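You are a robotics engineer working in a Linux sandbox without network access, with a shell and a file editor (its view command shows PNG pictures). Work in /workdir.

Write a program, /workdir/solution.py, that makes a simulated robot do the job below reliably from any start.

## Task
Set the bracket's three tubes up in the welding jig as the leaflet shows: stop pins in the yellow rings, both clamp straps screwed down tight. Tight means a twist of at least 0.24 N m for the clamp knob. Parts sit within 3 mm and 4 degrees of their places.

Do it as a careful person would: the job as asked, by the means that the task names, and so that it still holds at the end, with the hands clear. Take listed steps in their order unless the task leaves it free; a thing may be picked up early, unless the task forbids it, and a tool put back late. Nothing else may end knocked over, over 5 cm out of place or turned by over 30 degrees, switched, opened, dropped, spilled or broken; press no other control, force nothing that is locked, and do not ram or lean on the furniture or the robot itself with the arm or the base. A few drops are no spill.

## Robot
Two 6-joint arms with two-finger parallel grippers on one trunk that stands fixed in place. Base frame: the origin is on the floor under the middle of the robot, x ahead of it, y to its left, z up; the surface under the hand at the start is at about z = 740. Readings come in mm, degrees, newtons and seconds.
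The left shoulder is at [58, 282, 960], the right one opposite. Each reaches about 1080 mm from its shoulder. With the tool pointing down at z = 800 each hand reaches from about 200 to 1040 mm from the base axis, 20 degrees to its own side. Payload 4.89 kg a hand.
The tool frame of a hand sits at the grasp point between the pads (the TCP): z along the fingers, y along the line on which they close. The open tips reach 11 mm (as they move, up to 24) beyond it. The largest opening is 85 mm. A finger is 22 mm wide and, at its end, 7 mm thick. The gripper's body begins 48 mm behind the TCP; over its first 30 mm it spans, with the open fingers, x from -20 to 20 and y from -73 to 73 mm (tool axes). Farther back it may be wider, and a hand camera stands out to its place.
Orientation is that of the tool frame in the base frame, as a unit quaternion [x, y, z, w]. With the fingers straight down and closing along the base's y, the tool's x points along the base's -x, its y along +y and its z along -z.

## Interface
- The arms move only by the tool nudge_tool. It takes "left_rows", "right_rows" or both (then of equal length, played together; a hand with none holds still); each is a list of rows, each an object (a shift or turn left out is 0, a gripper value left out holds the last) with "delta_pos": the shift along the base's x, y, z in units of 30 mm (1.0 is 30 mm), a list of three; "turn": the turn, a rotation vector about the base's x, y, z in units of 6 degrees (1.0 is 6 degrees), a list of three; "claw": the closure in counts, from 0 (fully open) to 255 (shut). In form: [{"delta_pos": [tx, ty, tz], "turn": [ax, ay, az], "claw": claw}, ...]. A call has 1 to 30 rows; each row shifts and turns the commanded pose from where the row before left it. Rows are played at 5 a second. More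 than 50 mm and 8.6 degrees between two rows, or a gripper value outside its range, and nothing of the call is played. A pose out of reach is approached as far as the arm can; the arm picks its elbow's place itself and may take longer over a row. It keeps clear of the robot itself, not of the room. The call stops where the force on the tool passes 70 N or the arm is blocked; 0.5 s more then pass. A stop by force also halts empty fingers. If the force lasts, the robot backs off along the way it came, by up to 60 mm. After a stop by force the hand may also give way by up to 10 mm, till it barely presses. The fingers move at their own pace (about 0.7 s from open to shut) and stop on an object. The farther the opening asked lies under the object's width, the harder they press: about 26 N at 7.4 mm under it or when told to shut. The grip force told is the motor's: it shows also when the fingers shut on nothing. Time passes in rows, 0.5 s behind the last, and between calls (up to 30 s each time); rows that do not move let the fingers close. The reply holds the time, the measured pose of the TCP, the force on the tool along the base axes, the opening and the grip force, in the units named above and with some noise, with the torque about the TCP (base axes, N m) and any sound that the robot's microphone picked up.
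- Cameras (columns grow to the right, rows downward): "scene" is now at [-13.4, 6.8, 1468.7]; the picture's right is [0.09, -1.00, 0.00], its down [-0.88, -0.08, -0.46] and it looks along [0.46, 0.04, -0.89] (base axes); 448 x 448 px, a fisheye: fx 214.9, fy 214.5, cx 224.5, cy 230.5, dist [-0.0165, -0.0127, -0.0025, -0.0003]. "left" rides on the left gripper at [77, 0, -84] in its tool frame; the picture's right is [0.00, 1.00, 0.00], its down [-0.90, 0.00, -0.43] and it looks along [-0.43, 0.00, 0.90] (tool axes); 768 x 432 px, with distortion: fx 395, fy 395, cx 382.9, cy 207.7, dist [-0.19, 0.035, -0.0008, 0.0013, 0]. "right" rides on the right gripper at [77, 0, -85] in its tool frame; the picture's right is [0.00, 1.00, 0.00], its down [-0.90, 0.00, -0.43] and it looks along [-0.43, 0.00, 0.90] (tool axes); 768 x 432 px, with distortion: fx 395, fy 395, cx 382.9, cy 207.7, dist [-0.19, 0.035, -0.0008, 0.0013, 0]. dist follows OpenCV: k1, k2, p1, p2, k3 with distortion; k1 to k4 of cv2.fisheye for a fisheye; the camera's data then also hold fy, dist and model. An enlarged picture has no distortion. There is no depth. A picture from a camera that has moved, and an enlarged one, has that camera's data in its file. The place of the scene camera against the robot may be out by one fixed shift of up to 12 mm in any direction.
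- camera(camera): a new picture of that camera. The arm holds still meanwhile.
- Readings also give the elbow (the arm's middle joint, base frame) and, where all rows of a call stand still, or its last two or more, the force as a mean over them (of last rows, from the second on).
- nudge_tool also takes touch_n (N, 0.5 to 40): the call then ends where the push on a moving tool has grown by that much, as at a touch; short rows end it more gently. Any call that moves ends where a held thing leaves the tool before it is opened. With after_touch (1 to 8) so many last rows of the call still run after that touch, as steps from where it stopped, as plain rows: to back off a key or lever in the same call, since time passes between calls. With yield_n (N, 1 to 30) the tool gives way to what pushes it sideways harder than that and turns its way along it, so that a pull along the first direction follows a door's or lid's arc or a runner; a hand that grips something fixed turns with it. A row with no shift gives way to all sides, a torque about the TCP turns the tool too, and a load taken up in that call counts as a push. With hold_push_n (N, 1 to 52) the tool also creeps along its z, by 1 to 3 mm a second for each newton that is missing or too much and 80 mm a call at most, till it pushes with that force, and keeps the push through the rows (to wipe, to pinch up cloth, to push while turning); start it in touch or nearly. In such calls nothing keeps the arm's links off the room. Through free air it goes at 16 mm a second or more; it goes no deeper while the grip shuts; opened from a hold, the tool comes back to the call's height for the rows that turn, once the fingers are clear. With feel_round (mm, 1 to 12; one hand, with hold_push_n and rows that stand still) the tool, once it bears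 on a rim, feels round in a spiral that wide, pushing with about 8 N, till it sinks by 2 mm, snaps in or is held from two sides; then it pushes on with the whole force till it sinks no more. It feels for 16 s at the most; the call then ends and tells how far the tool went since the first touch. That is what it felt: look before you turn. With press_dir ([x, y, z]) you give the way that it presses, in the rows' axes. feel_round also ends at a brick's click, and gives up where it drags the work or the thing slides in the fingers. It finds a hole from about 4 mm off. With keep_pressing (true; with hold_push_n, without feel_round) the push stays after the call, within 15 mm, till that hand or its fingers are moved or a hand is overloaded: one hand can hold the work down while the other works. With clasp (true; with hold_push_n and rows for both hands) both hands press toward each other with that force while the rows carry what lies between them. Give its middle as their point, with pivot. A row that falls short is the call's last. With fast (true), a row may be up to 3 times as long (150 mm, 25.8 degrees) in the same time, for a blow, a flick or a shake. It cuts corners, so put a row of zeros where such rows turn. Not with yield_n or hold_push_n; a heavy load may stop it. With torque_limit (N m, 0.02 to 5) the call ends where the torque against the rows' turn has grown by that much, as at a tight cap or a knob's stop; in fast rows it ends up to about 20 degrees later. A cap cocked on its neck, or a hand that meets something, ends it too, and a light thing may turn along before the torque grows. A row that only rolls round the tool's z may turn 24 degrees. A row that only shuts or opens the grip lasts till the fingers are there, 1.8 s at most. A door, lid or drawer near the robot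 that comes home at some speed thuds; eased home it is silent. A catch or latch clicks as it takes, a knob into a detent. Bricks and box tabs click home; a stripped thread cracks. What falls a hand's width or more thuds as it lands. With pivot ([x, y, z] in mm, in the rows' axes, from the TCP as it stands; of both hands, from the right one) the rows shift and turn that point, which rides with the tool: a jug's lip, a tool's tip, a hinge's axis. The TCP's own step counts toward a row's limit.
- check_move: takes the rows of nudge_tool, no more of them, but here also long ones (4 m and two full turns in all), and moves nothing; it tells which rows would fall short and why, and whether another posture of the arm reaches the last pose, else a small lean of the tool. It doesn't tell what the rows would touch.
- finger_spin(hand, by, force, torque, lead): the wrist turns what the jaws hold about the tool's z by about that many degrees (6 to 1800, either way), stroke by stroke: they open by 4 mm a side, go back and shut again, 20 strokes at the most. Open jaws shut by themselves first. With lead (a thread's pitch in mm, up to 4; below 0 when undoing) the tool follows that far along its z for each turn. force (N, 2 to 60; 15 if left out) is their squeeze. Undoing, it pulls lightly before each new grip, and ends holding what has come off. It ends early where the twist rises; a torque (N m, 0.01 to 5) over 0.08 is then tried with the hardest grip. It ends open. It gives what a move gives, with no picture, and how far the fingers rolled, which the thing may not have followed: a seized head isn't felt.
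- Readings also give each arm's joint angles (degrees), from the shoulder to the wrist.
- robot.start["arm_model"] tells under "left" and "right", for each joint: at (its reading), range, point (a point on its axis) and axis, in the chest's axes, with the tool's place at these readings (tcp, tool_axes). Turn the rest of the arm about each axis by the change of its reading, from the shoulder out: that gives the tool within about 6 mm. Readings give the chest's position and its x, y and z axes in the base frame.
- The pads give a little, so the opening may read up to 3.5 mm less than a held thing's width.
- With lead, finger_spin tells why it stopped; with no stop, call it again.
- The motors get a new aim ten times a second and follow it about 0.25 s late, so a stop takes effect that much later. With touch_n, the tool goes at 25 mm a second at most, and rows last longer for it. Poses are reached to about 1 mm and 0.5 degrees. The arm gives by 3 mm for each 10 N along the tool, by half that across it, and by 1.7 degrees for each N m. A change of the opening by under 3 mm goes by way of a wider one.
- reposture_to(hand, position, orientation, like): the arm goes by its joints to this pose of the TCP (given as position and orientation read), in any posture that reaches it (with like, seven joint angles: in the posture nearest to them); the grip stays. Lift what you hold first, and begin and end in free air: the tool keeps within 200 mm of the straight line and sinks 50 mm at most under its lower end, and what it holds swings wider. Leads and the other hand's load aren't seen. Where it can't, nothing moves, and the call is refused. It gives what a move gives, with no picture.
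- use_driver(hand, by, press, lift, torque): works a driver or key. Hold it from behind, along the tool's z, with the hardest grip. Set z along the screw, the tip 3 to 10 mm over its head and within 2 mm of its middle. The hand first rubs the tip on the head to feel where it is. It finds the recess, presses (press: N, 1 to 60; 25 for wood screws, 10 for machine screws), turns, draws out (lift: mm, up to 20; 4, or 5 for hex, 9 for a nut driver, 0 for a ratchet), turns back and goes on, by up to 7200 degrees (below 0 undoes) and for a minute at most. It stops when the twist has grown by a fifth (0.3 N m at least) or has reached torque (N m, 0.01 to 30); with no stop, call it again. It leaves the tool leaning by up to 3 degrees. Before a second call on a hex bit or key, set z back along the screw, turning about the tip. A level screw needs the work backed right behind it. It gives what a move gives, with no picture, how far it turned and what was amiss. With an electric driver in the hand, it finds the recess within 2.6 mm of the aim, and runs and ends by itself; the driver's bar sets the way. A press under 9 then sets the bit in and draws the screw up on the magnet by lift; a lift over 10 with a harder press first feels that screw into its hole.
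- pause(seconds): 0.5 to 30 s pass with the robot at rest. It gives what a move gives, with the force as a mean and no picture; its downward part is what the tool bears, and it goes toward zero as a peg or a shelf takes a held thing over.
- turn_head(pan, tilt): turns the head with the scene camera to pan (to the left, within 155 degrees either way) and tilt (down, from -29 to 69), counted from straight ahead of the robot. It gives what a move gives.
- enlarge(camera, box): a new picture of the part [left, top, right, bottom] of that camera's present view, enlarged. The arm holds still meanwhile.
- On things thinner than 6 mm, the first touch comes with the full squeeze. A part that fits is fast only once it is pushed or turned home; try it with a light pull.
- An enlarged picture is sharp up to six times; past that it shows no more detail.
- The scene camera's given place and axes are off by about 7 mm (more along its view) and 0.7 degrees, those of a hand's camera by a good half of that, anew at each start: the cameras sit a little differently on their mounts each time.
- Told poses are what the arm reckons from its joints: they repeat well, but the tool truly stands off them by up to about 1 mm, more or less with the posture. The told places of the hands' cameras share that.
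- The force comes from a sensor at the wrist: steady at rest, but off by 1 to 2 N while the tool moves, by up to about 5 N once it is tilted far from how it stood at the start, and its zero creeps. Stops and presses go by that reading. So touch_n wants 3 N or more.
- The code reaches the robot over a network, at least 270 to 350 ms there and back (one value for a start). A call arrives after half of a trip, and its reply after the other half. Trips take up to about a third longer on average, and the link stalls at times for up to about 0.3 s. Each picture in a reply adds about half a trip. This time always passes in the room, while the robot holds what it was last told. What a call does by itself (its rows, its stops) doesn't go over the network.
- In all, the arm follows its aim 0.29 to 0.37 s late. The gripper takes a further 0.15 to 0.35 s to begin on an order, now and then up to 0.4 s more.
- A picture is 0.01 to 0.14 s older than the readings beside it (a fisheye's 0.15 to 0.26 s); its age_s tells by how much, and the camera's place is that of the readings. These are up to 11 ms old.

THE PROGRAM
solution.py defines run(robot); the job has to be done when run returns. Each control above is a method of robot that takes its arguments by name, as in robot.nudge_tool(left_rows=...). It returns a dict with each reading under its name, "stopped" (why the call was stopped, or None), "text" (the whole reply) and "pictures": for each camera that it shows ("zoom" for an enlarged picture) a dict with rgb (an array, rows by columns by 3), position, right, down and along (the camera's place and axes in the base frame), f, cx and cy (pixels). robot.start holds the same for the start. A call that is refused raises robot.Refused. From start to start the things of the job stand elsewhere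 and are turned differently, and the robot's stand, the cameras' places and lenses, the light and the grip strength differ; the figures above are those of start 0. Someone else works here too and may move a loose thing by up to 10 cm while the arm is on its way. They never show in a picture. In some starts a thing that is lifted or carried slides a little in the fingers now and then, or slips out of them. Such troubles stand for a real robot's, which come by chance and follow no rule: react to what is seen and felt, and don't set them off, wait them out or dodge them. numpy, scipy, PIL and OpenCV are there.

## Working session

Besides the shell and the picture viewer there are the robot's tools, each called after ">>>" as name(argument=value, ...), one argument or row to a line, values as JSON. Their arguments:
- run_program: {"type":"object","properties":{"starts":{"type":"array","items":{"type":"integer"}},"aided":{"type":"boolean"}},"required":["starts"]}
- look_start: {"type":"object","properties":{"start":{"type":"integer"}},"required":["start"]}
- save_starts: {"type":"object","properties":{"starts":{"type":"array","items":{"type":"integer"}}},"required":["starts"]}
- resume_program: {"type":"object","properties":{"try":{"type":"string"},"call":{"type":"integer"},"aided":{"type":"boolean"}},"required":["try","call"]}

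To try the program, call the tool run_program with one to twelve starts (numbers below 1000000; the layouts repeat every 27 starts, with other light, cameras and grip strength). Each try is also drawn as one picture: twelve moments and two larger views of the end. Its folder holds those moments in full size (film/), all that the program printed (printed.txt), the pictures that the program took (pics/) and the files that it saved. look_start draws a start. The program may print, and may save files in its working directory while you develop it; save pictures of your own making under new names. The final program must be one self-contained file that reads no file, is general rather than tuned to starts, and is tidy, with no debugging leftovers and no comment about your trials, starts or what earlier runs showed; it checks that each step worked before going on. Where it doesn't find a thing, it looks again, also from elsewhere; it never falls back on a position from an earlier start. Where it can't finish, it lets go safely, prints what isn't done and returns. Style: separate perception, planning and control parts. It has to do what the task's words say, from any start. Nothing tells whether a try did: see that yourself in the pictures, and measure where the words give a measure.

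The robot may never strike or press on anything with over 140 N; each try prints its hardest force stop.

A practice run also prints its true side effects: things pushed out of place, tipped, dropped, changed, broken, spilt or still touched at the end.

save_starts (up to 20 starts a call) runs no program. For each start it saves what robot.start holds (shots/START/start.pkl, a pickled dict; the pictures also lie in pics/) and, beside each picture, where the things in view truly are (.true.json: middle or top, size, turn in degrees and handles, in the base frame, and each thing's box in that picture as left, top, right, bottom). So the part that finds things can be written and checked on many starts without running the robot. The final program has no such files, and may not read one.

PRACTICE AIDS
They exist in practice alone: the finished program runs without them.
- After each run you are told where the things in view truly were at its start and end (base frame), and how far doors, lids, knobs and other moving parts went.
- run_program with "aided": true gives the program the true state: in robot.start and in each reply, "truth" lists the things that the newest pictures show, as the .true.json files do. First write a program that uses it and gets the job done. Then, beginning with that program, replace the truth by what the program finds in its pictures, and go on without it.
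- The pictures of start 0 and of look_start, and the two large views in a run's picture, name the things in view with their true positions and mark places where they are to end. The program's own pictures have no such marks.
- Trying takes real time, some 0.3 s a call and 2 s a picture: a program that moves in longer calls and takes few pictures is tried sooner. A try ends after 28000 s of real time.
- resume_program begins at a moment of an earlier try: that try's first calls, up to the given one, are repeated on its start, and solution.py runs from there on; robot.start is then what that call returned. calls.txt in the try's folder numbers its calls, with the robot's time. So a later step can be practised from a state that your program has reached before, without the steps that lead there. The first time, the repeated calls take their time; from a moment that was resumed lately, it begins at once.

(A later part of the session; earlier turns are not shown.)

```bash
cd /workdir && ls && wc -l src/* && md5sum solution.py bak/final_035.py && cat src/g_job.py
```

```text
bak
dev
pics
runs
shots
solution.py
src
start0
   170 src/a_geometry.py
   229 src/b_models.py
   201 src/c_view.py
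   433 src/d_parts.py
   383 src/e_plan.py
   297 src/f_control.py
   401 src/g_job.py
  2114 total
0893b230e409ae7b62cc70d4acda9afe  solution.py
0893b230e409ae7b62cc70d4acda9afe  bak/final_035.py


# ======================================================================================
# The job
# ======================================================================================


@dataclass(eq=False)
class Step:
    """A part's place in the jig, and how far aside of it the part is lowered to clear its neighbours."""
    name: str
    kind: Kind
    place: np.ndarray
    aside: tuple = (0, 0, 0)

    def targets(self, jig):
        options = equivalents(self.kind, jig @ self.place)
        if self.kind is LONG:
            options += [(set_on(LONG, frame(pose[:3, 3], turn("y", -lean)[:3, :3] @ pose[:3, :3]), jig[2, 3]), lean)
                        for pose, _ in options for lean in (5, 10, 15)]
        return options


STEPS = [
    Step("stop pin for the long tube", PIN, frame(RINGS[0] + 17.5 * UP)),
    Step("stop pin for the short tube", PIN, frame(RINGS[1] + 17.5 * UP)),
    Step("long tube", LONG, shift(75, -12.5, 12.5) @ turn("z", 90), -sum(SLIDES[LONG])),
    Step("short tube", SHORT, shift(-25, 100, 12.5), -sum(SLIDES[SHORT])),
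    Step("brace", BRACE, shift(18.66, 43.66, 12.5) @ turn("z", -45), -sum(SLIDES[BRACE])),
    Step("stop pin for the brace", PIN, frame(RINGS[2] + 17.5 * UP), (-2, -2, 0)),
    Step("strap on the long tube", STRAP, CLAMPS[0] @ shift(0, 0, 29)),
    Step("strap on the short tube", STRAP, CLAMPS[1] @ shift(0, 0, 29)),
    Step("knob on the long tube's strap", KNOB, CLAMPS[0] @ shift(0, 0, 52)),
    Step("knob on the short tube's strap", KNOB, CLAMPS[1] @ shift(0, 0, 52)),
]
FREE_HEIGHTS = {PIN: 14.0, STRAP: STUD_TOP - 25, KNOB: STUD_TOP - 40}
SCREWED_DOWN = 7.0
TRIES = 12


class Job:
    def __init__(self, robot):
        link = Link(robot)
        self.arms = {name: Arm(link, name) for name in ("right", "left")}
        self.reach = {name: arm.kinematics for name, arm in self.arms.items()}
        self.arm = self.arms["left"]
        self.scene = Scene(shift(850, 20, 756))
        self.done, self.amiss = {}, set()
        self.last_seen, self.troubled = self.scene.jig[:3, 3], False
        self.slants = cycle((20, -40, 70, 0))

    # ---- getting about

    def travel(self, tool, opening=None):
        arm = self.arm
        load = None if arm.load is None else apply(arm.load.in_hand, arm.load.kind.skin)
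        route = plan_route(self.scene, arm.kinematics, arm.pose, tool, max(arm.opening, opening or 0), load)
        if route is None:
            raise Mishap("there is no way past the leaflet")
        arm.follow(route, opening)

    def park(self):
        side = np.sign(self.arm.kinematics.shoulder[1])
        self.travel(moved(FINGERS_DOWN, (560, side * 500, 1080)), WIDEST)

    def stand_back(self):
        side = np.sign(self.arm.kinematics.shoulder[1])
        self.travel(moved(FINGERS_DOWN, (self.scene.jig[0, 3] - 220, side * 60, 1150)), WIDEST)
        return True

    def use(self, hand):
        """Makes this the working arm; the other waits at its side."""
        if self.arm.name != hand:
            self.park()
            self.arm = self.arms[hand]
        return self.arm

    # ---- looking

    def find_jig(self):
        for place in ((680, -60, 1120), (660, 60, 1100), (720, -160, 1100), (760, 0, 1060)):
            self.travel(moved(turn("z", 10) @ FINGERS_DOWN, place), WIDEST)
            view = self.arm.look()
            jig = match_holes(view, self.scene.jig, (180, 220), range(-20, 21, 2))
            if len(Sighting.of(view, jig).places) >= 8:
                self.scene = Scene(jig)
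                return
        raise Mishap("the jig is not to be seen")

    def calibrate_camera(self):
        """Learns how the working arm's camera sits by looking at the jig from five sides; returns jig and views."""
        arm, jig = self.arm, self.scene.jig
        sightings = []
        for tool in calibration_poses(arm.kinematics, jig):
            self.travel(tool, WIDEST)
            sightings.append(Sighting.of(arm.look(), jig))
        sightings = [sighting for sighting in sightings if len(sighting.places) >= 6]
        if len(sightings) < 3:
            raise Mishap(f"the {arm.name} camera does not show the jig well enough")
        arm.mount, jig = calibrate(sightings, jig)
        views = [sighting.view for sighting in sightings]
        for view in views:
            view.pose = view.told @ arm.mount
        arm.wood = wood_colour(views, jig)
        for view in views:
            view.wood = arm.wood
        return jig, views

    def get_bearings(self):
        self.use("right")
        self.find_jig()
        first, views = self.calibrate_camera()
        self.scene = Scene(first)
        self.use("left")
        second, more = self.calibrate_camera()
        self.scene = Scene(between(first, second, 0.5))
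        leaflet = find_leaflet(views + more, self.scene.jig)
        trace("jig", self.scene.jig[:3, 3], first[:3, 3] - second[:3, 3], "leaflet", None if leaflet is None else leaflet[:2, 3])
        if leaflet is not None:
            self.scene.leaflet = LEAFLET.at(leaflet)
        self.search(KINDS, apply(self.scene.jig, (0, 500, 0)))
        return True

    def look_over(self, points, distance, across, hand=None):
        """Two views of the points, from either side along `across`."""
        def looks(name):
            plans = [plan_look(self.scene, self.reach[name], self.arms[name].pose, points, side * across - UP, distance)
                     for side in (0.5, -0.5)]
            return sorted(plans, key=lambda plan: plan[1])

        hands = [hand] if hand else list(self.arms)
        hand = min(hands, key=lambda name: sum(cost for _, cost in looks(name)) + 12 * (name != self.arm.name))
        views = []
        for tool, _ in looks(hand):
            if tool is not None:
                self.use(hand)
                self.travel(tool, WIDEST)
                view = self.arm.look()
                view.pose = self.scene.jig @ inverse(jig_from_here(view, self.scene.jig)) @ view.pose
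                views.append(view)
        return views

    def inspect(self, kind, pose, hand=None, aslant=0):
        """Two close views of a part's place, from both its sides."""
        across = turn("z", aslant + (0 if kind.round else heading(pose[:3, 0])))[:3, 1]
        return self.look_over(apply(pose, kind.points), 170 + np.ptp(kind.points[:, 0]) / 5, across, hand)

    def search(self, kinds, near, anew=False):
        """Looks over the bench piece by piece, from `near` outward, until none of these kinds is missing.

        A search anew looks from other sides than before, and makes do with a partial sight of a part.
        """
        centres = apply(self.scene.jig, corners((-90, 150), (-380, 0, 380), [0]))
        across = 0.85 * turn("z", next(self.slants))[:3, 0] if anew else np.array([0, 0.5, 0])
        for centre in sorted(centres, key=lambda centre: norm((centre - near) * [0.3, 1, 0])):
            if not set(kinds) & set(self.scene.missing()):
                return
            refresh(self.look_over(centre + corners((-125, 125), (-210, 210), [0]), 380, across), self.scene, anew)
            trace("search", centre, [(p.kind.name[-5:], p.centre.round().tolist(), round(lean_of(p.kind, p.pose))) for p in self.scene.parts if not p.placed])

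    def look_again(self, kind):
        """Finds a part that is no longer where it was: first close by, then all over the bench."""
        near = np.array([*self.last_seen[:2], self.scene.jig[2, 3]])
        if kind in self.scene.missing():
            refresh(self.look_over(near + corners((-90, 90), (-130, 130), [0]), 290, np.array([0, 0.8, 0])), self.scene)
        self.search([kind], near)
        if not self.scene.loose(kind):
            self.search([kind], near, anew=True)

    def see_load(self):
        """Looks where the held part truly is, for it may have slid in the fingers; returns the view."""
        load, view = self.arm.load, self.arm.look()
        match = fit_in_hand(view, self.scene, load.kind, load.pose)
        trace("in hand", match.good, round(match.share, 2), *(np.round(v, 1) for v in difference(load.pose, match.pose)), "jig", jig_from_here(view, self.scene.jig)[:3, 3] - self.scene.jig[:3, 3], truth_error(load.kind, match.pose))
        if match.good:
            load.pose = match.pose
        return view

    def sits(self, part):
        """Whether the pictures show a placed part where it should be; a second pair of them has to confirm a no."""
        return any(is_in_place(self.inspect(part.kind, part.pose, aslant=aslant), self.scene, part)
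                   for aslant in (0, 50))

    # ---- handling a part

    def choose(self, parts, targets):
        """Of the loose parts, the one that is easiest to bring to its targets, and the hand for it."""
        plans = {part: plan_move(self.scene, self.reach, part, targets(part)) for part in parts}
        costs = {part: plan.cost + 10 * (not plan.final) + 2 * (plan.hand != self.arm.name)
                 for part, plan in plans.items() if plan is not None}
        part = min(parts, key=lambda part: costs.get(part, np.inf))
        return part, plans[part].hand if part in costs else None

    def pick(self, parts, targets):
        """Takes one of the parts in hand; returns where it is to go, and whether that is one of its targets."""
        part, hand = self.choose(parts, targets)
        self.last_seen = part.centre
        refresh(self.inspect(part.kind, part.pose, hand), self.scene)
        if part not in self.scene.parts:
            raise Mishap(f"the {part.kind.name} is no longer where it was")
        plan = plan_move(self.scene, self.reach, part, targets(part))
        if plan is None:
            self.make_room(part)
            raise Mishap(f"the {part.kind.name} could not be gripped where it lay")
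        arm, tool = self.use(plan.hand), plan.source @ plan.hold
        self.travel(tool @ shift(0, 0, -APPROACH), plan.opening)
        match = Fitter([arm.look()], self.scene, part).fit(part.kind, part.pose, [3, 3, 0.5, 0.01, 0.01, 3])
        trace("pick", part.kind.name, part.centre, round(lean_of(part.kind, part.pose)), plan.hand, plan.final, round(plan.cost, 1),
              "tilt", round(angle_between(tool[:3, 2], -UP)), "corr", match.pose[:3, 3] - part.centre, round(match.share, 2), truth_error(part.kind, match.pose))
        if not match.good or norm(match.pose[:3, 3] - part.centre) > 5:
            raise Mishap(f"the {part.kind.name} has been moved")
        target, tool = plan.target @ inverse(plan.source) @ part.pose, match.pose @ inverse(part.pose) @ tool
        self.scene.tried += list(finger_places(tool))
        close_in(arm, part.kind, tool)
        close = Fitter([arm.look()], self.scene, part).fit(part.kind, match.pose, [2, 2, 0.5, 0.01, 0.01, 2])
        trace("close", close.good, round(close.share, 2), close.seen, close.pose[:3, 3] - match.pose[:3, 3])
        if close.share < 0.45 or not (close.good or part.kind.round):
            raise Mishap(f"the {part.kind.name} has been moved")
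        self.scene.parts.remove(part)
        take(arm, part.kind, tool, match.pose, plan.final)
        return target, plan.final

    def make_room(self, part):
        """Pushes a part to where it can be gripped; failing that, notes that its loose neighbours have to go."""
        push = plan_push(self.scene, self.reach, part)
        if push is None:
            for other in self.scene.parts:
                other.in_the_way |= other is not part and not other.placed and part.gap_to(other) < 35
            return
        trace("push", part.kind.name, part.centre, push.hand, push.by, "tilt", round(angle_between(push.tool[:3, 2], -UP)))
        arm = self.use(push.hand)
        self.travel(moved(push.tool, 50 * UP), 0)
        shove(arm, push.tool, push.by)
        part.pose = moved(part.pose, push.by)

    def place(self, step, target):
        load, aside = self.arm.load, self.scene.jig[:3, :3] @ step.aside
        self.travel(load.tool_for(lifted(self.scene, step.kind, moved(target, aside))))
        jig = jig_from_here(self.see_load(), self.scene.jig)
        goal = jig @ inverse(self.scene.jig) @ target
        if step.kind.round:
            goal = frame(goal[:3, 3]) @ turn("z", heading(load.pose[:3, 0]))
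        load.settle(lifted(self.scene, step.kind, moved(goal, aside)))
        if step.kind in FREE_HEIGHTS:
            insert(load, goal, aside, FREE_HEIGHTS[step.kind])
        else:
            lower_tube(load, goal, aside)
        if load.height_over(goal) > 3:
            self.see_load()
        if load.height_over(goal) > 4.5:
            raise Mishap(f"the {step.kind.name} stuck {load.height_over(goal):.0f} mm over its seat")
        if step.kind not in FREE_HEIGHTS:
            slide_home(load, goal, jig)
        trace("placed", load.pose[:3, 3] - goal[:3, 3], self.arm.reading("wrist_force"))
        let_go(self.arm)

    def put_aside(self, pose):
        load = self.arm.load
        self.travel(load.tool_for(lifted(self.scene, load.kind, pose)))
        set_down(load, pose)
        rest = set_on(load.kind, levelled(load.kind, load.pose), self.scene.jig[2, 3] + BENCH_LEVEL)
        self.scene.parts.append(Part(load.kind, rest))
        let_go(self.arm)

    def tighten(self, knob, seat):
        """Screws the knob down to its seat, and returns the twist that it took."""
        stroke = plan_stroke(self.scene, self.reach, knob, knob.centre[2] - seat[2, 3])
        if stroke is None:
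            raise Mishap("neither hand can turn the knob")
        arm = self.use(stroke.hand)
        hold = turn("z", (stroke.first + stroke.last) / 2) @ stroke.hold
        self.travel(frame(knob.centre) @ hold @ shift(0, 0, -APPROACH), KNOB.width + 11)
        centre = apply(jig_from_here(arm.look(), self.scene.jig) @ inverse(self.scene.jig), knob.centre)
        close_in(arm, KNOB, frame(centre) @ hold)
        twist = Screwing(arm, stroke, centre).tighten()
        knob.pose = seat
        let_go(arm)
        return twist

    def recover(self):
        """Gets the working hand empty and clear of things, whatever it was doing."""
        arm, load = self.arm, self.arm.load
        if load is not None:
            self.last_seen, load.least_width = load.pose[:3, 3], THINNEST_GRIP
        if load is not None and load.held and not arm.feel(moved(arm.pose, 30 * UP), 15.0):
            spot = plan_set_down(self.scene, arm.kinematics, Part(load.kind, load.pose), load.in_hand)
            self.put_aside(load.origin if spot is None else spot)
        elif load is not None or height_of_hand(self.scene, arm.pose) < CLEAR_LEVEL - 20:
            let_go(arm)

    # ---- the steps

    def claim(self, step):
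        """The part at the step's place, if the pictures show that it sits there; else it is loose or gone."""
        part = Part(step.kind, self.scene.jig @ step.place)
        self.scene.parts.append(part)
        part.placed = self.sits(part)
        if not part.placed:
            refresh(self.inspect(part.kind, part.pose), self.scene)
        return part if part.placed else None

    def fetch(self, step):
        """Makes the next move that brings a part to the step's place; returns the part once it sits there."""
        centre = apply(self.scene.jig, step.place[:3, 3])
        lost_over_it = step.kind in self.scene.missing() and norm((self.last_seen - centre)[:2]) < 15
        part = self.claim(step) if step.kind.round and lost_over_it else None
        if part is not None:
            return part
        self.look_again(step.kind)
        strays = self.scene.strays()
        in_the_way = [part for part in self.scene.parts
                      if part.in_the_way or (part in strays and part.kind is not step.kind)]
        if in_the_way:
            self.put_aside(self.pick(in_the_way, partial(spare_places, self.scene))[0])
            return None
        parts = strays or self.scene.loose(step.kind)
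        if not parts:
            raise Mishap(f"no {step.kind.name} is to be seen")
        target, final = self.pick(parts, lambda part: step.targets(self.scene.jig))
        if not final:
            self.put_aside(target)
            return None
        self.place(step, target)
        self.last_seen, part = centre, self.claim(step)
        if part is None:
            raise Mishap(f"the {step.name} does not sit in its place")
        return part

    def do(self, step):
        """Works on the step, and tells whether it is done."""
        if step in self.done:
            return True
        trace("==", step.name, self.arm.link.readings["clock"])
        part = next((part for part in self.scene.parts if part.placed and part not in self.done.values()), None)
        part = part or self.fetch(step)
        if part is None:
            return False
        if step.kind is KNOB:
            twist = self.tighten(part, moved(self.scene.jig @ step.place, -SCREWED_DOWN * UP))
            if not self.sits(part):
                raise Mishap(f"the {step.name} is tight but not down on its strap")
            print(f"The {step.name} is tight at {twist:.2f} N m.")
        self.done[step] = part
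        return True

    def resting_on(self, step):
        """The step, and the later ones whose parts would have to come out with its part."""
        steps = [step]
        for later in STEPS[STEPS.index(step) + 1:]:
            if later in self.done and any(self.done[later].gap_to(self.done[earlier]) < 3 for earlier in steps):
                steps.append(later)
        return steps

    def review(self):
        """Looks over the whole jig, and takes back the steps whose parts have been disturbed."""
        views = self.look_over(apply(self.scene.jig, PLATE.points), 300, np.array([0, 0.7, 0]))
        for step in STEPS:
            part = self.done.get(step)
            if part is not None and not is_in_place(views, self.scene, part) and not self.sits(part):
                print(f"Trouble: the {step.name} has been disturbed.")
                self.last_seen, steps = part.centre, self.resting_on(step)
                if any(later.kind is KNOB for later in steps):
                    self.amiss.add(step)
                else:
                    for later in steps:
                        self.done.pop(later).placed = False
        return True

    def attempt(self, action, *arguments):
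        """Repeats an action, clearing up after each mishap, until it tells that it is done or the tries are used up."""
        for _ in range(TRIES):
            try:
                if self.troubled:
                    self.recover()
                    self.troubled = False
                if action(*arguments):
                    return True
            except Mishap as mishap:
                print(f"Trouble: {mishap}.")
                self.troubled = True
        return False

    def carry_out(self, steps):
        """Does the steps in their order until a review finds them all done."""
        for _ in range(3):
            if not all(self.attempt(self.do, step) for step in steps) or not self.attempt(self.review):
                break
            if all(step in self.done for step in steps):
                return True
        return False

    def run(self):
        if self.attempt(self.get_bearings) and self.carry_out([step for step in STEPS if step.kind is not KNOB]):
            self.carry_out(STEPS)
        self.attempt(self.stand_back)
        undone = [step.name for step in STEPS if step not in self.done or step in self.amiss]
        print("Not done: " + ", ".join(undone) + "." if undone else "The bracket is set up and both knobs are tight.")


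def run(robot):
    Job(robot).run()
```

```bash
cd /workdir && cat src/d_parts.py
```

```text
# ======================================================================================
# Perception: the loose parts and the leaflet
# ======================================================================================

FLAT = np.array([15, 15, 0.01, 0.01, 0.01, 15])
FREE = np.array([15, 15, 8, 12, 12, 15])
RESTING_TILTS = {PIN: (0, 90, 180), KNOB: (0, 57, 90, 180)}


def hidden(view, points, solids, grown=0.0):
    """Whether any of the solids lies between the camera and each point."""
    flags = np.zeros(len(points), bool)
    for solid in nearby(solids, np.vstack([points, view.eye]), grown):
        flags |= solid.hides(view.eye, points, grown)
    return flags


def beyond(view, points):
    """Points far along the same lines of sight."""
    rays = points - view.eye
    return view.eye + 1200 * rays / np.linalg.norm(rays, axis=1, keepdims=True)


def in_sight(view, points, solids=()):
    covered = hidden(view, points, view.hand, 1.0) | hidden(view, points, solids, 0.5)
    return view.inside(view.project(points), 4) & ~covered


def wood_colour(views, jig):
    """The bench's colour around the jig as this camera shows it."""
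    grid = corners(np.arange(-200, 130, 10), np.arange(-400, 401, 10), [BENCH_LEVEL])
    points = apply(jig, grid[(grid[:, 0] < -140) | (np.abs(grid[:, 1]) > 175)])
    samples = []
    for view in views:
        columns, rows = view.project(points[in_sight(view, points)]).round().astype(int).T
        samples.append(view.log_colour[rows, columns])
    samples = np.vstack(samples)
    return np.median(samples - samples[:, 1:2], 0) + np.median(samples[:, 1])


def silhouette(kind, pose, view):
    """Points on a part's outline, the outward normal at each, and the length of outline that each stands for."""
    eye, outline = apply(inverse(pose), view.eye), kind.outline_in(pose)
    pieces = []
    for solid in outline:
        points, edges, first, second = solid.creases
        rays = points - eye
        rim = (np.sum(rays * first, 1) > 0) != (np.sum(rays * second, 1) > 0)
        rim[rim] = ~np.any([other.hides(eye, eye + 2 * rays[rim], -0.1) for other in outline if other is not solid], 0)
        normals = np.cross(edges[rim], rays[rim] / np.linalg.norm(rays[rim], axis=1, keepdims=True))
        normals *= np.sign(np.sum(normals * (first + second)[rim], 1, keepdims=True))
        pieces.append((points[rim], normals))
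    points, normals = (np.vstack(column) for column in zip(*pieces))
    lengths = np.maximum(np.linalg.norm(normals, axis=1), 1e-9)
    return apply(pose, points), (normals / lengths[:, None]) @ pose[:3, :3].T, lengths


def halfway(view, points, steps):
    """How many steps out from each point the picture is an even mix of the colours on both sides of it."""
    lines = view.project(points[:, None] + np.linspace(-2.5, 3, 12)[:, None] * steps[:, None])
    colours = np.stack([view.sample(channel, lines) for channel in view.channels], -1)
    colours -= colours[:, -2:].mean(1, keepdims=True)
    inner = colours[:, :2].mean(1, keepdims=True)
    mix = np.sum(colours * inner, -1) / (np.sum(inner * inner, -1) + 1)
    return np.clip(0.5 * ramp(mix, 0.2, 0.8).sum(1) - 2.75, -1.5, 2.0)


def leeway(kind, pose, normals, to_eye):
    """How far inside and outside its outline a part's colour may end: a face seen aslant mirrors the room."""
    facing = to_eye @ pose[:3, 2]
    end_face = np.maximum(normals @ pose[:3, 2] * facing, 0) * (np.abs(facing) < 0.6) * kind.round
    side_face = np.maximum(-normals[:, 2], 0) * (np.abs(normals @ pose[:3, 0]) < 0.5) * (kind.colour == "steel")
    return -kind.width * end_face, kind.width * side_face


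@dataclass
class Match:
    """A pose fitted to pictures, with lengths of outline on the part's four sides.

    `seen` could have shown, `found` did show, and `blended` has something of the same colour behind it.
    """
    kind: Kind
    pose: np.ndarray
    seen: np.ndarray
    found: np.ndarray
    blended: np.ndarray

    @property
    def score(self):
        return 2 * self.found.sum() - self.seen.sum() - 0.2 * self.blended.sum()

    @property
    def share(self):
        return self.found.sum() / max(self.seen.sum(), 1.0)

    @property
    def good(self):
        return self.found.sum() > 30 and self.share > 0.6 and np.all(self.found > 0.3 * (self.seen - 10))

    @property
    def whole(self):
        shown = self.found > 6
        return self.good and (shown.sum() >= 3 or shown[1::2].all()) and (self.found + self.blended).min() > 6

    @property
    def likely(self):
        return self.whole or (self.good and self.share > 0.75 and (self.found > 6).sum() >= 2)


@dataclass
class Edges:
    """Points on a visible outline, and how far outside each of them the part's colour truly ends."""
    points: np.ndarray
    normals: np.ndarray
    lengths: np.ndarray
    blended: np.ndarray
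    pixel: np.ndarray
    offsets: np.ndarray
    crossed: np.ndarray


class Fitter:
    """Fits parts' outlines to pictures, leaving out what other things hide or share a colour with."""

    def __init__(self, views, scene, ignoring=None):
        self.views, self.scene, self.ignoring = views, scene, ignoring
        self.others = [part for part in scene.parts if part is not ignoring]
        self.screens = scene.obstacles(ignoring)
        self.rings = [ring.at(scene.jig) for ring in RING_MARKS]

    def lookalikes(self, colour):
        solids = [solid for part in self.others if part.kind.colour == colour for solid in part.solids()]
        return solids + (self.rings if colour == "gold" else [])

    def edges(self, kind, pose, view, span):
        points, normals, lengths = silhouette(kind, pose, view)
        distances = np.linalg.norm(view.eye - points, axis=1)
        to_eye = (view.eye - points) / distances[:, None]
        usable = in_sight(view, points + 3 * to_eye, self.screens)
        points, normals, lengths = points[usable], normals[usable], lengths[usable]
        pixel = distances[usable] / view.focal
        behind = beyond(view, points + normals)
        blends = hidden(view, behind, self.lookalikes(kind.colour), 0.5)
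        if kind.colour == "steel":
            blends |= hidden(view, behind, [self.scene.leaflet]) | ~hidden(view, behind, [self.scene.bench])
        inward, outward = leeway(kind, pose, normals, to_eye[usable])
        steps = np.linspace(inward - span - 2 * pixel, outward + span + 2 * pixel, 33, axis=1)
        lines = view.project(points[:, None] + steps[..., None] * normals[:, None])
        profile = view.sample(view.likeness[kind.colour], lines) - 0.5
        last = np.cumsum(profile, 1).argmax(1).clip(0, 31)
        rows = np.arange(len(points))
        inner, outer = profile[rows, last], profile[rows, last + 1]
        crossed = (inner > 0) & (outer <= 0) & view.inside(lines[rows, last + 1])
        offsets = steps[rows, last] + (steps[:, 1] - steps[:, 0]) * inner / np.maximum(inner - outer, 1e-3) * crossed
        ends = points + offsets[:, None] * normals
        blur = 0.8 if kind.colour == "steel" else halfway(view, ends, pixel[:, None] * normals)
        offsets += crossed * pixel * blur
        return Edges(points, normals, lengths * ~blends, lengths * blends, pixel,
                     offsets - np.clip(offsets, inward, outward), crossed)

    def fit(self, kind, guess, slack, axes=np.eye(3), spans=(9, 9, 5, 3, 2, 1.2, 1.2)):
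        """The best pose near the guess; `slack` is its spread in shift and turn along the given axes."""
        basis = np.kron(np.eye(2), axes)
        prior = basis @ np.diag(1 / np.square(slack)) @ basis.T
        pose = guess
        for span in spans:
            information, pull = prior.copy(), prior @ np.concatenate(difference(pose, guess))
            for view in self.views:
                edges = self.edges(kind, pose, view, span)
                rows = np.hstack([edges.normals, np.radians(np.cross(edges.points - pose[:3, 3], edges.normals))])
                trust = np.where(edges.crossed, 1, 0.3 * (span > 4)) * np.where(edges.offsets, 1, 0.1)
                weights = trust * edges.lengths / 8 / ((0.3 * span + 0.3 * edges.pixel) ** 2 + edges.offsets ** 2)
                information += (rows.T * weights) @ rows
                pull += rows.T @ (weights * edges.offsets)
            step = np.linalg.solve(information, pull)
            pose = frame(pose[:3, 3] + step[:3], displacement(step)[:3, :3] @ pose[:3, :3])
        return self.judge(kind, pose)

    def judge(self, kind, pose):
        totals = np.zeros((3, 4))
        for view in self.views:
            edges = self.edges(kind, pose, view, 2.5)
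            local = edges.normals @ (view.pose if kind.round else turn("z", heading(pose[:3, 0])))[:3, :3]
            side = np.round(np.arctan2(0.8 * local[:, 1], local[:, 0]) / (np.pi / 2)).astype(int) % 4
            tolerance = (1.0 if kind.colour == "steel" else 0.6) + edges.pixel
            found = edges.lengths * edges.crossed * ramp(np.abs(edges.offsets), 2 * tolerance, 0.5 * tolerance)
            totals += [np.bincount(side, lengths, 4) for lengths in (edges.lengths, found, edges.blended)]
        return Match(kind, pose, *totals)


def right_way_up(kind, pose):
    return max((pose @ twin for twin in kind.twins), key=lambda twin: twin[2, 2])


def roll_of(pose):
    return float(np.degrees(np.arctan2(pose[2, 1], pose[2, 2])))


def levelled(kind, pose):
    """The nearest attitude in which the part rests on a flat surface, about the same middle."""
    if kind.round:
        bearing, tilt = heading(pose[:3, 2]), angle_between(pose[:3, 2], UP)
        to_rest = min((resting - tilt for resting in RESTING_TILTS[kind]), key=abs)
        righting = turn("z", bearing) @ turn("y", to_rest) @ turn("z", -bearing)
        return frame(pose[:3, 3], righting[:3, :3] @ pose[:3, :3])
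    pose = right_way_up(kind, pose)
    on_edge = abs(roll_of(pose)) > (72 if kind is STRAP else 45)
    return frame(pose[:3, 3]) @ turn("z", heading(pose[:3, 0])) @ turn("x", 90 * np.sign(roll_of(pose)) * on_edge)


def bottom_of(kind, pose):
    return apply(pose, kind.points)[:, 2].min()


def set_on(kind, pose, level):
    return moved(pose, UP * (level - bottom_of(kind, pose)))


def lean_of(kind, pose):
    return angle_between(right_way_up(kind, pose)[:3, 2], levelled(kind, pose)[:3, 2])


def point_shank(fitter, pose):
    """A lying pin's pose, turned so that its shank is at the end where the pictures show grey."""
    def greyness(option):
        points = apply(option, corners((-3, 0, 3), (-3, 0, 3), (-22, -25, -28)))
        values = []
        for view in fitter.views:
            shown = points[in_sight(view, points, [PIN_BODY.at(option)])]
            values += list(view.sample(view.likeness["grey"], view.project(shown)))
        return (sum(values) + 2) / (len(values) + 5)

    return max((pose, pose @ turn("y", 180)), key=greyness)


def merit(match):
    """A match's score; that a round part stands on its head takes more evidence."""
    return match.score - 0.25 * match.seen.sum() * (match.kind.round and match.pose[2, 2] < -0.7)


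def fit_loose(fitter, scene, kind, guess):
    """A loose part's pose near the guess: resting flat if that explains the pictures, else leaning."""
    slack = FREE * ([1, 1, 1, 0.1, 1, 1] if kind.colour == "steel" else 1)
    free = fitter.fit(kind, guess, slack, turn("z", heading(guess[:3, 0]))[:3, :3])
    rest, levels = levelled(kind, free.pose), scene.levels_at(free.pose[:3, 3])
    rests = [set_on(kind, rest, level) for level in levels]
    if kind.round and abs(rest[2, 2]) > 0.7:
        rests += [set_on(kind, rest @ turn("x", 180), level) for level in levels]
    match = max((fitter.fit(kind, rest, FLAT, spans=(8, 5, 3, 2, 1.2, 1.2)) for rest in rests), key=merit)
    if free.share > match.share + (0.05 if scene.props(kind, free.pose, fitter.ignoring) else 0.3):
        match = free
    if kind is PIN and abs(match.pose[2, 2]) < 0.7:
        match.pose = point_shank(fitter, match.pose)
    return match


def attitudes(kind, yaw):
    """The attitudes worth trying for a part of this kind that seems to stretch along `yaw`."""
    if kind is KNOB:
        return [turn("z", spin) for spin in (0, 24, 48)] + [
            turn("z", yaw + by) @ turn("y", tilt) @ turn("z", 18) for by in range(0, 360, 45) for tilt in (57, 90)]
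    if kind is PIN:
        return [np.eye(4)] + [turn("z", yaw + by) @ turn("y", 90) for by in (0, 45, 90, 135)]
    rolls = {STRAP: (0, 35, -35, 90), BRACE: (0, 90, 180, 270)}.get(kind, (0,))
    return [turn("z", yaw) @ turn("x", roll) for roll in rolls]


def fit_guesses(fitter, scene, guessed):
    """Full fits from the most promising of these (kind, pose) pairs."""
    rough = [fitter.fit(kind, pose, FLAT, spans=(12, 8, 4, 2)) for kind, pose in guessed]
    rough.sort(key=lambda match: -match.score)
    return [fit_loose(fitter, scene, match.kind, match.pose) for match in rough[:4]]


def patches(fitter, scene, view, colour):
    """Unexplained patches of a colour, each as points on a level a little over the bench."""
    step, level = 2.5, scene.jig @ shift(0, 0, BENCH_LEVEL + 22)
    xs, ys = np.arange(BENCH.low[0] - 10, 400, step), np.arange(BENCH.low[1] + 10, BENCH.high[1] - 10, step)
    mask = (view.plan_view(view.likeness[colour], level, xs, ys) > 0.5).astype(np.uint8)
    grid = apply(level, np.stack([*np.meshgrid(xs, ys, indexing="ij"), np.zeros(mask.shape)], -1))
    points = beyond(view, grid[mask > 0])
    mask[mask > 0] = ~hidden(view, points, fitter.lookalikes(colour) + view.hand + [scene.leaflet], 2.0)
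    size = 6 if colour == "steel" else 3
    count, labels = cv2.connectedComponents(cv2.morphologyEx(mask, cv2.MORPH_OPEN, np.ones((size, size), np.uint8)))
    found = [grid[labels == label] for label in range(1, count)]
    return [points for points in found if (1200 if colour == "steel" else 250) < len(points) * step ** 2 < 14000]


def guesses(scene, view, kind, patch):
    """Poses in which a part of this kind could make the patch."""
    middle = patch.mean(0)
    yaw = heading(np.linalg.svd(patch - middle, full_matrices=False)[2][0])
    for attitude, level in product(attitudes(kind, yaw), scene.levels_at(middle)):
        pose = right_way_up(kind, set_on(kind, attitude, level))
        height = apply(pose, np.vstack([solid.points for solid in kind.outline_in(pose)]))[:, 2].mean()
        yield moved(pose, view.on_level(view.project(middle), height)[0] * [1, 1, 0])


def discover(views, scene, lenient):
    """Adds the parts that the views show and the scene does not hold yet; if lenient, also those seen only in part."""
    for colour, view in product(("gold", "red", "green", "steel"), views):
        for patch in patches(Fitter(views, scene), scene, view, colour):
            kinds = [kind for kind in scene.missing() if kind.colour == colour]
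            guessed = [(kind, pose) for kind in kinds for pose in guesses(scene, view, kind, patch)]
            best = max(fit_guesses(Fitter(views, scene), scene, guessed), key=merit, default=None)
            if best is not None and (best.likely if lenient else best.whole):
                scene.parts.append(Part(best.kind, best.pose))


def refresh(views, scene, lenient=False):
    """Brings the loose parts up to date with the views, and forgets those that are gone."""
    for part in [part for part in scene.parts if not part.placed]:
        kind, fitter = part.kind, Fitter(views, scene, part)
        if fitter.judge(kind, part.pose).seen.sum() < 70:
            continue
        match = fit_loose(fitter, scene, kind, part.pose)
        if kind is STRAP or match.share < 0.85 or not match.good:
            others = [right_way_up(kind, set_on(kind, moved(attitude, part.centre), bottom_of(kind, part.pose)))
                      for attitude in attitudes(kind, heading(part.pose[:3, 0]))]
            match = max([match] + fit_guesses(fitter, scene, [(kind, pose) for pose in others]), key=merit)
        if match.whole:
            part.pose = match.pose
        elif not match.good:
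            scene.parts.remove(part)
    discover(views, scene, lenient)


def fit_in_hand(view, scene, kind, pose):
    """Where a held part truly is. It may have sagged between the pads, or even swung; that takes more evidence."""
    across = view.tool[:3, 1]
    ahead = np.cross(across, pose[:3, 2]) if abs(across @ pose[:3, 2]) < 0.7 else view.tool[:3, 0]
    axes = np.column_stack([ahead / norm(ahead), across, np.cross(ahead / norm(ahead), across)])
    spin, wide = 15 if kind is KNOB else 0.7, (12, 9, 9, 5, 3, 2, 1.2, 0.8, 0.8)
    fitter = Fitter([view], scene)
    fitter.screens = []
    firm = fitter.fit(kind, pose, [0.7, 0.4, 0.5, 0.5, 1.0, spin], axes, spans=(3, 2, 1.2, 0.8, 0.8))
    sagged = fitter.fit(kind, pose, [1.0, 0.4, 8, 0.5, 1.0, spin], axes, spans=wide)
    swung = fitter.fit(kind, pose, [8, 0.5, 8, 0.7, 15, spin], axes, spans=wide)
    merits = [firm.share, sagged.good * sagged.share - 0.08, swung.good * swung.share - 0.22]
    return (firm, sagged, swung)[np.argmax(merits)]


def is_in_place(views, scene, part):
    """Whether the views show a placed part where it should be; a tube's seat has been felt already."""
    fitter = Fitter(views, scene, part)
    spins = (0, 24, 48) if part.kind is KNOB else (0,)
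    seating = FLAT[2:5] if part.kind.colour == "steel" else (3, 2, 2)
    slack = [5, 5, *seating, 15 if part.kind is KNOB else 4]
    starts = [part.pose @ turn("z", spin) for spin in spins]
    match = max((fitter.fit(part.kind, start, slack, spans=(6, 5, 3, 2, 1.2, 1.2)) for start in starts),
                key=lambda match: match.score)
    offset, rotation = difference(part.pose, match.pose)
    trace("sits", part.kind.name, match.good, round(match.share, 2), offset, rotation, truth_error(part.kind, part.pose))
    return (match.good and abs(offset @ part.pose[:3, 0]) < 2.1 and norm(offset[:2]) < 2.6 and -6 < offset[2] < 3.5
            and norm(rotation[:2]) < 6 and (part.kind.round or abs(rotation[2]) < 3))


def find_leaflet(views, jig):
    """The leaflet's pose: pale paper inside its front face's border, and none outside it."""
    slope = np.array([135, 0, 265]) / np.hypot(135, 265)
    foot = [(y, 1) for y in np.linspace(-195, 195, 14)]
    sides = [(y, rise) for y in (-205, 205) for rise in (20, 50, 80, 110)]
    inner = np.array([(0, y, 0) + slope * (rise + 4) for y, rise in foot + sides])
    outer = np.array([(-7, y, 0) for y, _ in foot] + [(0, y * 1.06, 0) + slope * rise for y, rise in sides])
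    papers = []
    for view in views:
        paper = view.likeness["grey"] * ramp(view.log_colour[..., 1] - view.wood[1], -0.6, -0.3)
        pixels = np.indices(view.size[::-1] // 4)[::-1].reshape(2, -1).T * 4 + 1.5
        clear = ~hidden(view, view.eye + 400 * view.rays(pixels), view.hand)
        clear = cv2.resize(clear.reshape(view.size[::-1] // 4).astype(np.float32), tuple(view.size))
        papers.append(cv2.GaussianBlur((paper - 0.5) * clear, (0, 0), 1.5))

    def best_of(xs, ys, yaws):
        places = corners(xs, ys, [BENCH_LEVEL])
        best = (-np.inf,)
        for yaw in yaws:
            points = apply(jig, places[:, None] + apply(turn("z", yaw), np.vstack([inner, outer])))
            values = sum(view.sample(paper, view.project(points)) for view, paper in zip(views, papers))
            scores = values[:, :len(inner)].sum(1) - values[:, len(inner):].sum(1)
            best = max(best, (scores.max(), *places[scores.argmax(), :2], yaw))
        return best

    _, x, y, yaw = best_of(np.arange(130, 340, 8), np.arange(-300, 301, 12), np.arange(-30, 31, 3))
    score, x, y, yaw = best_of(x + np.arange(-8, 9, 2), y + np.arange(-18, 19, 3), yaw + np.arange(-3, 3.1, 1))
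    return jig @ shift(x, y, BENCH_LEVEL) @ turn("z", yaw) if score > 6 else None


class Scene:
    """What is known of the workplace, and the places where the fingers have had a try already."""

    def __init__(self, jig):
        self.jig, self.parts, self.tried = jig, [], []
        self.bench = BENCH.at(jig)
        self.fixtures = [self.bench] + [solid.at(jig) for solid in FIXTURES]
        self.leaflet = Solid(LEAFLET.points * [1, 2, 1]).at(jig @ shift(150, 0, BENCH_LEVEL))

    def obstacles(self, without=None):
        """The bench first, and then all that stands on it."""
        parts = [solid for part in self.parts if part is not without for solid in part.solids()]
        return self.fixtures + [self.leaflet] + parts

    def props(self, kind, pose, without=None):
        """Whether a part in this pose leans, and has something to lean on."""
        skin = apply(pose, kind.skin)
        raised = skin[skin[:, 2] > skin[:, 2].min() + 4]
        supports = self.obstacles(without)[1:]
        return lean_of(kind, pose) > 5 and any(solid.distance(raised).min() < 3 for solid in supports)

    def missing(self):
        return [kind for kind in KINDS if sum(part.kind is kind for part in self.parts) < kind.count]

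    def loose(self, kind):
        return [part for part in self.parts if part.kind is kind and not part.placed]

    def strays(self):
        """The loose parts that lie on the jig."""
        def on_jig(part):
            skin = apply(inverse(self.jig) @ part.pose, part.kind.skin)
            return (np.abs(skin[:, :2]) < PLATE.high[:2] - 12).all(1).any()

        return [part for part in self.parts if not part.placed and on_jig(part)]

    def levels_at(self, point):
        """The heights of the surfaces that a part around this point could rest on."""
        x, y, _ = apply(inverse(self.jig), point)
        outside = max(abs(x) - PLATE.high[0], abs(y) - PLATE.high[1])
        levels = [BENCH_LEVEL] * int(outside > -25) + [0.0] * int(outside < 15)
        levels += [RAIL_LEVEL] * int(abs(x + 55) < 60 and abs(y + 265) < 80)
        levels += [25.0] * any(part.placed and part.kind.colour == "steel" and part.solids()[0].distance(point) < 30
                               for part in self.parts)
        return [self.jig[2, 3] + level for level in levels]
```

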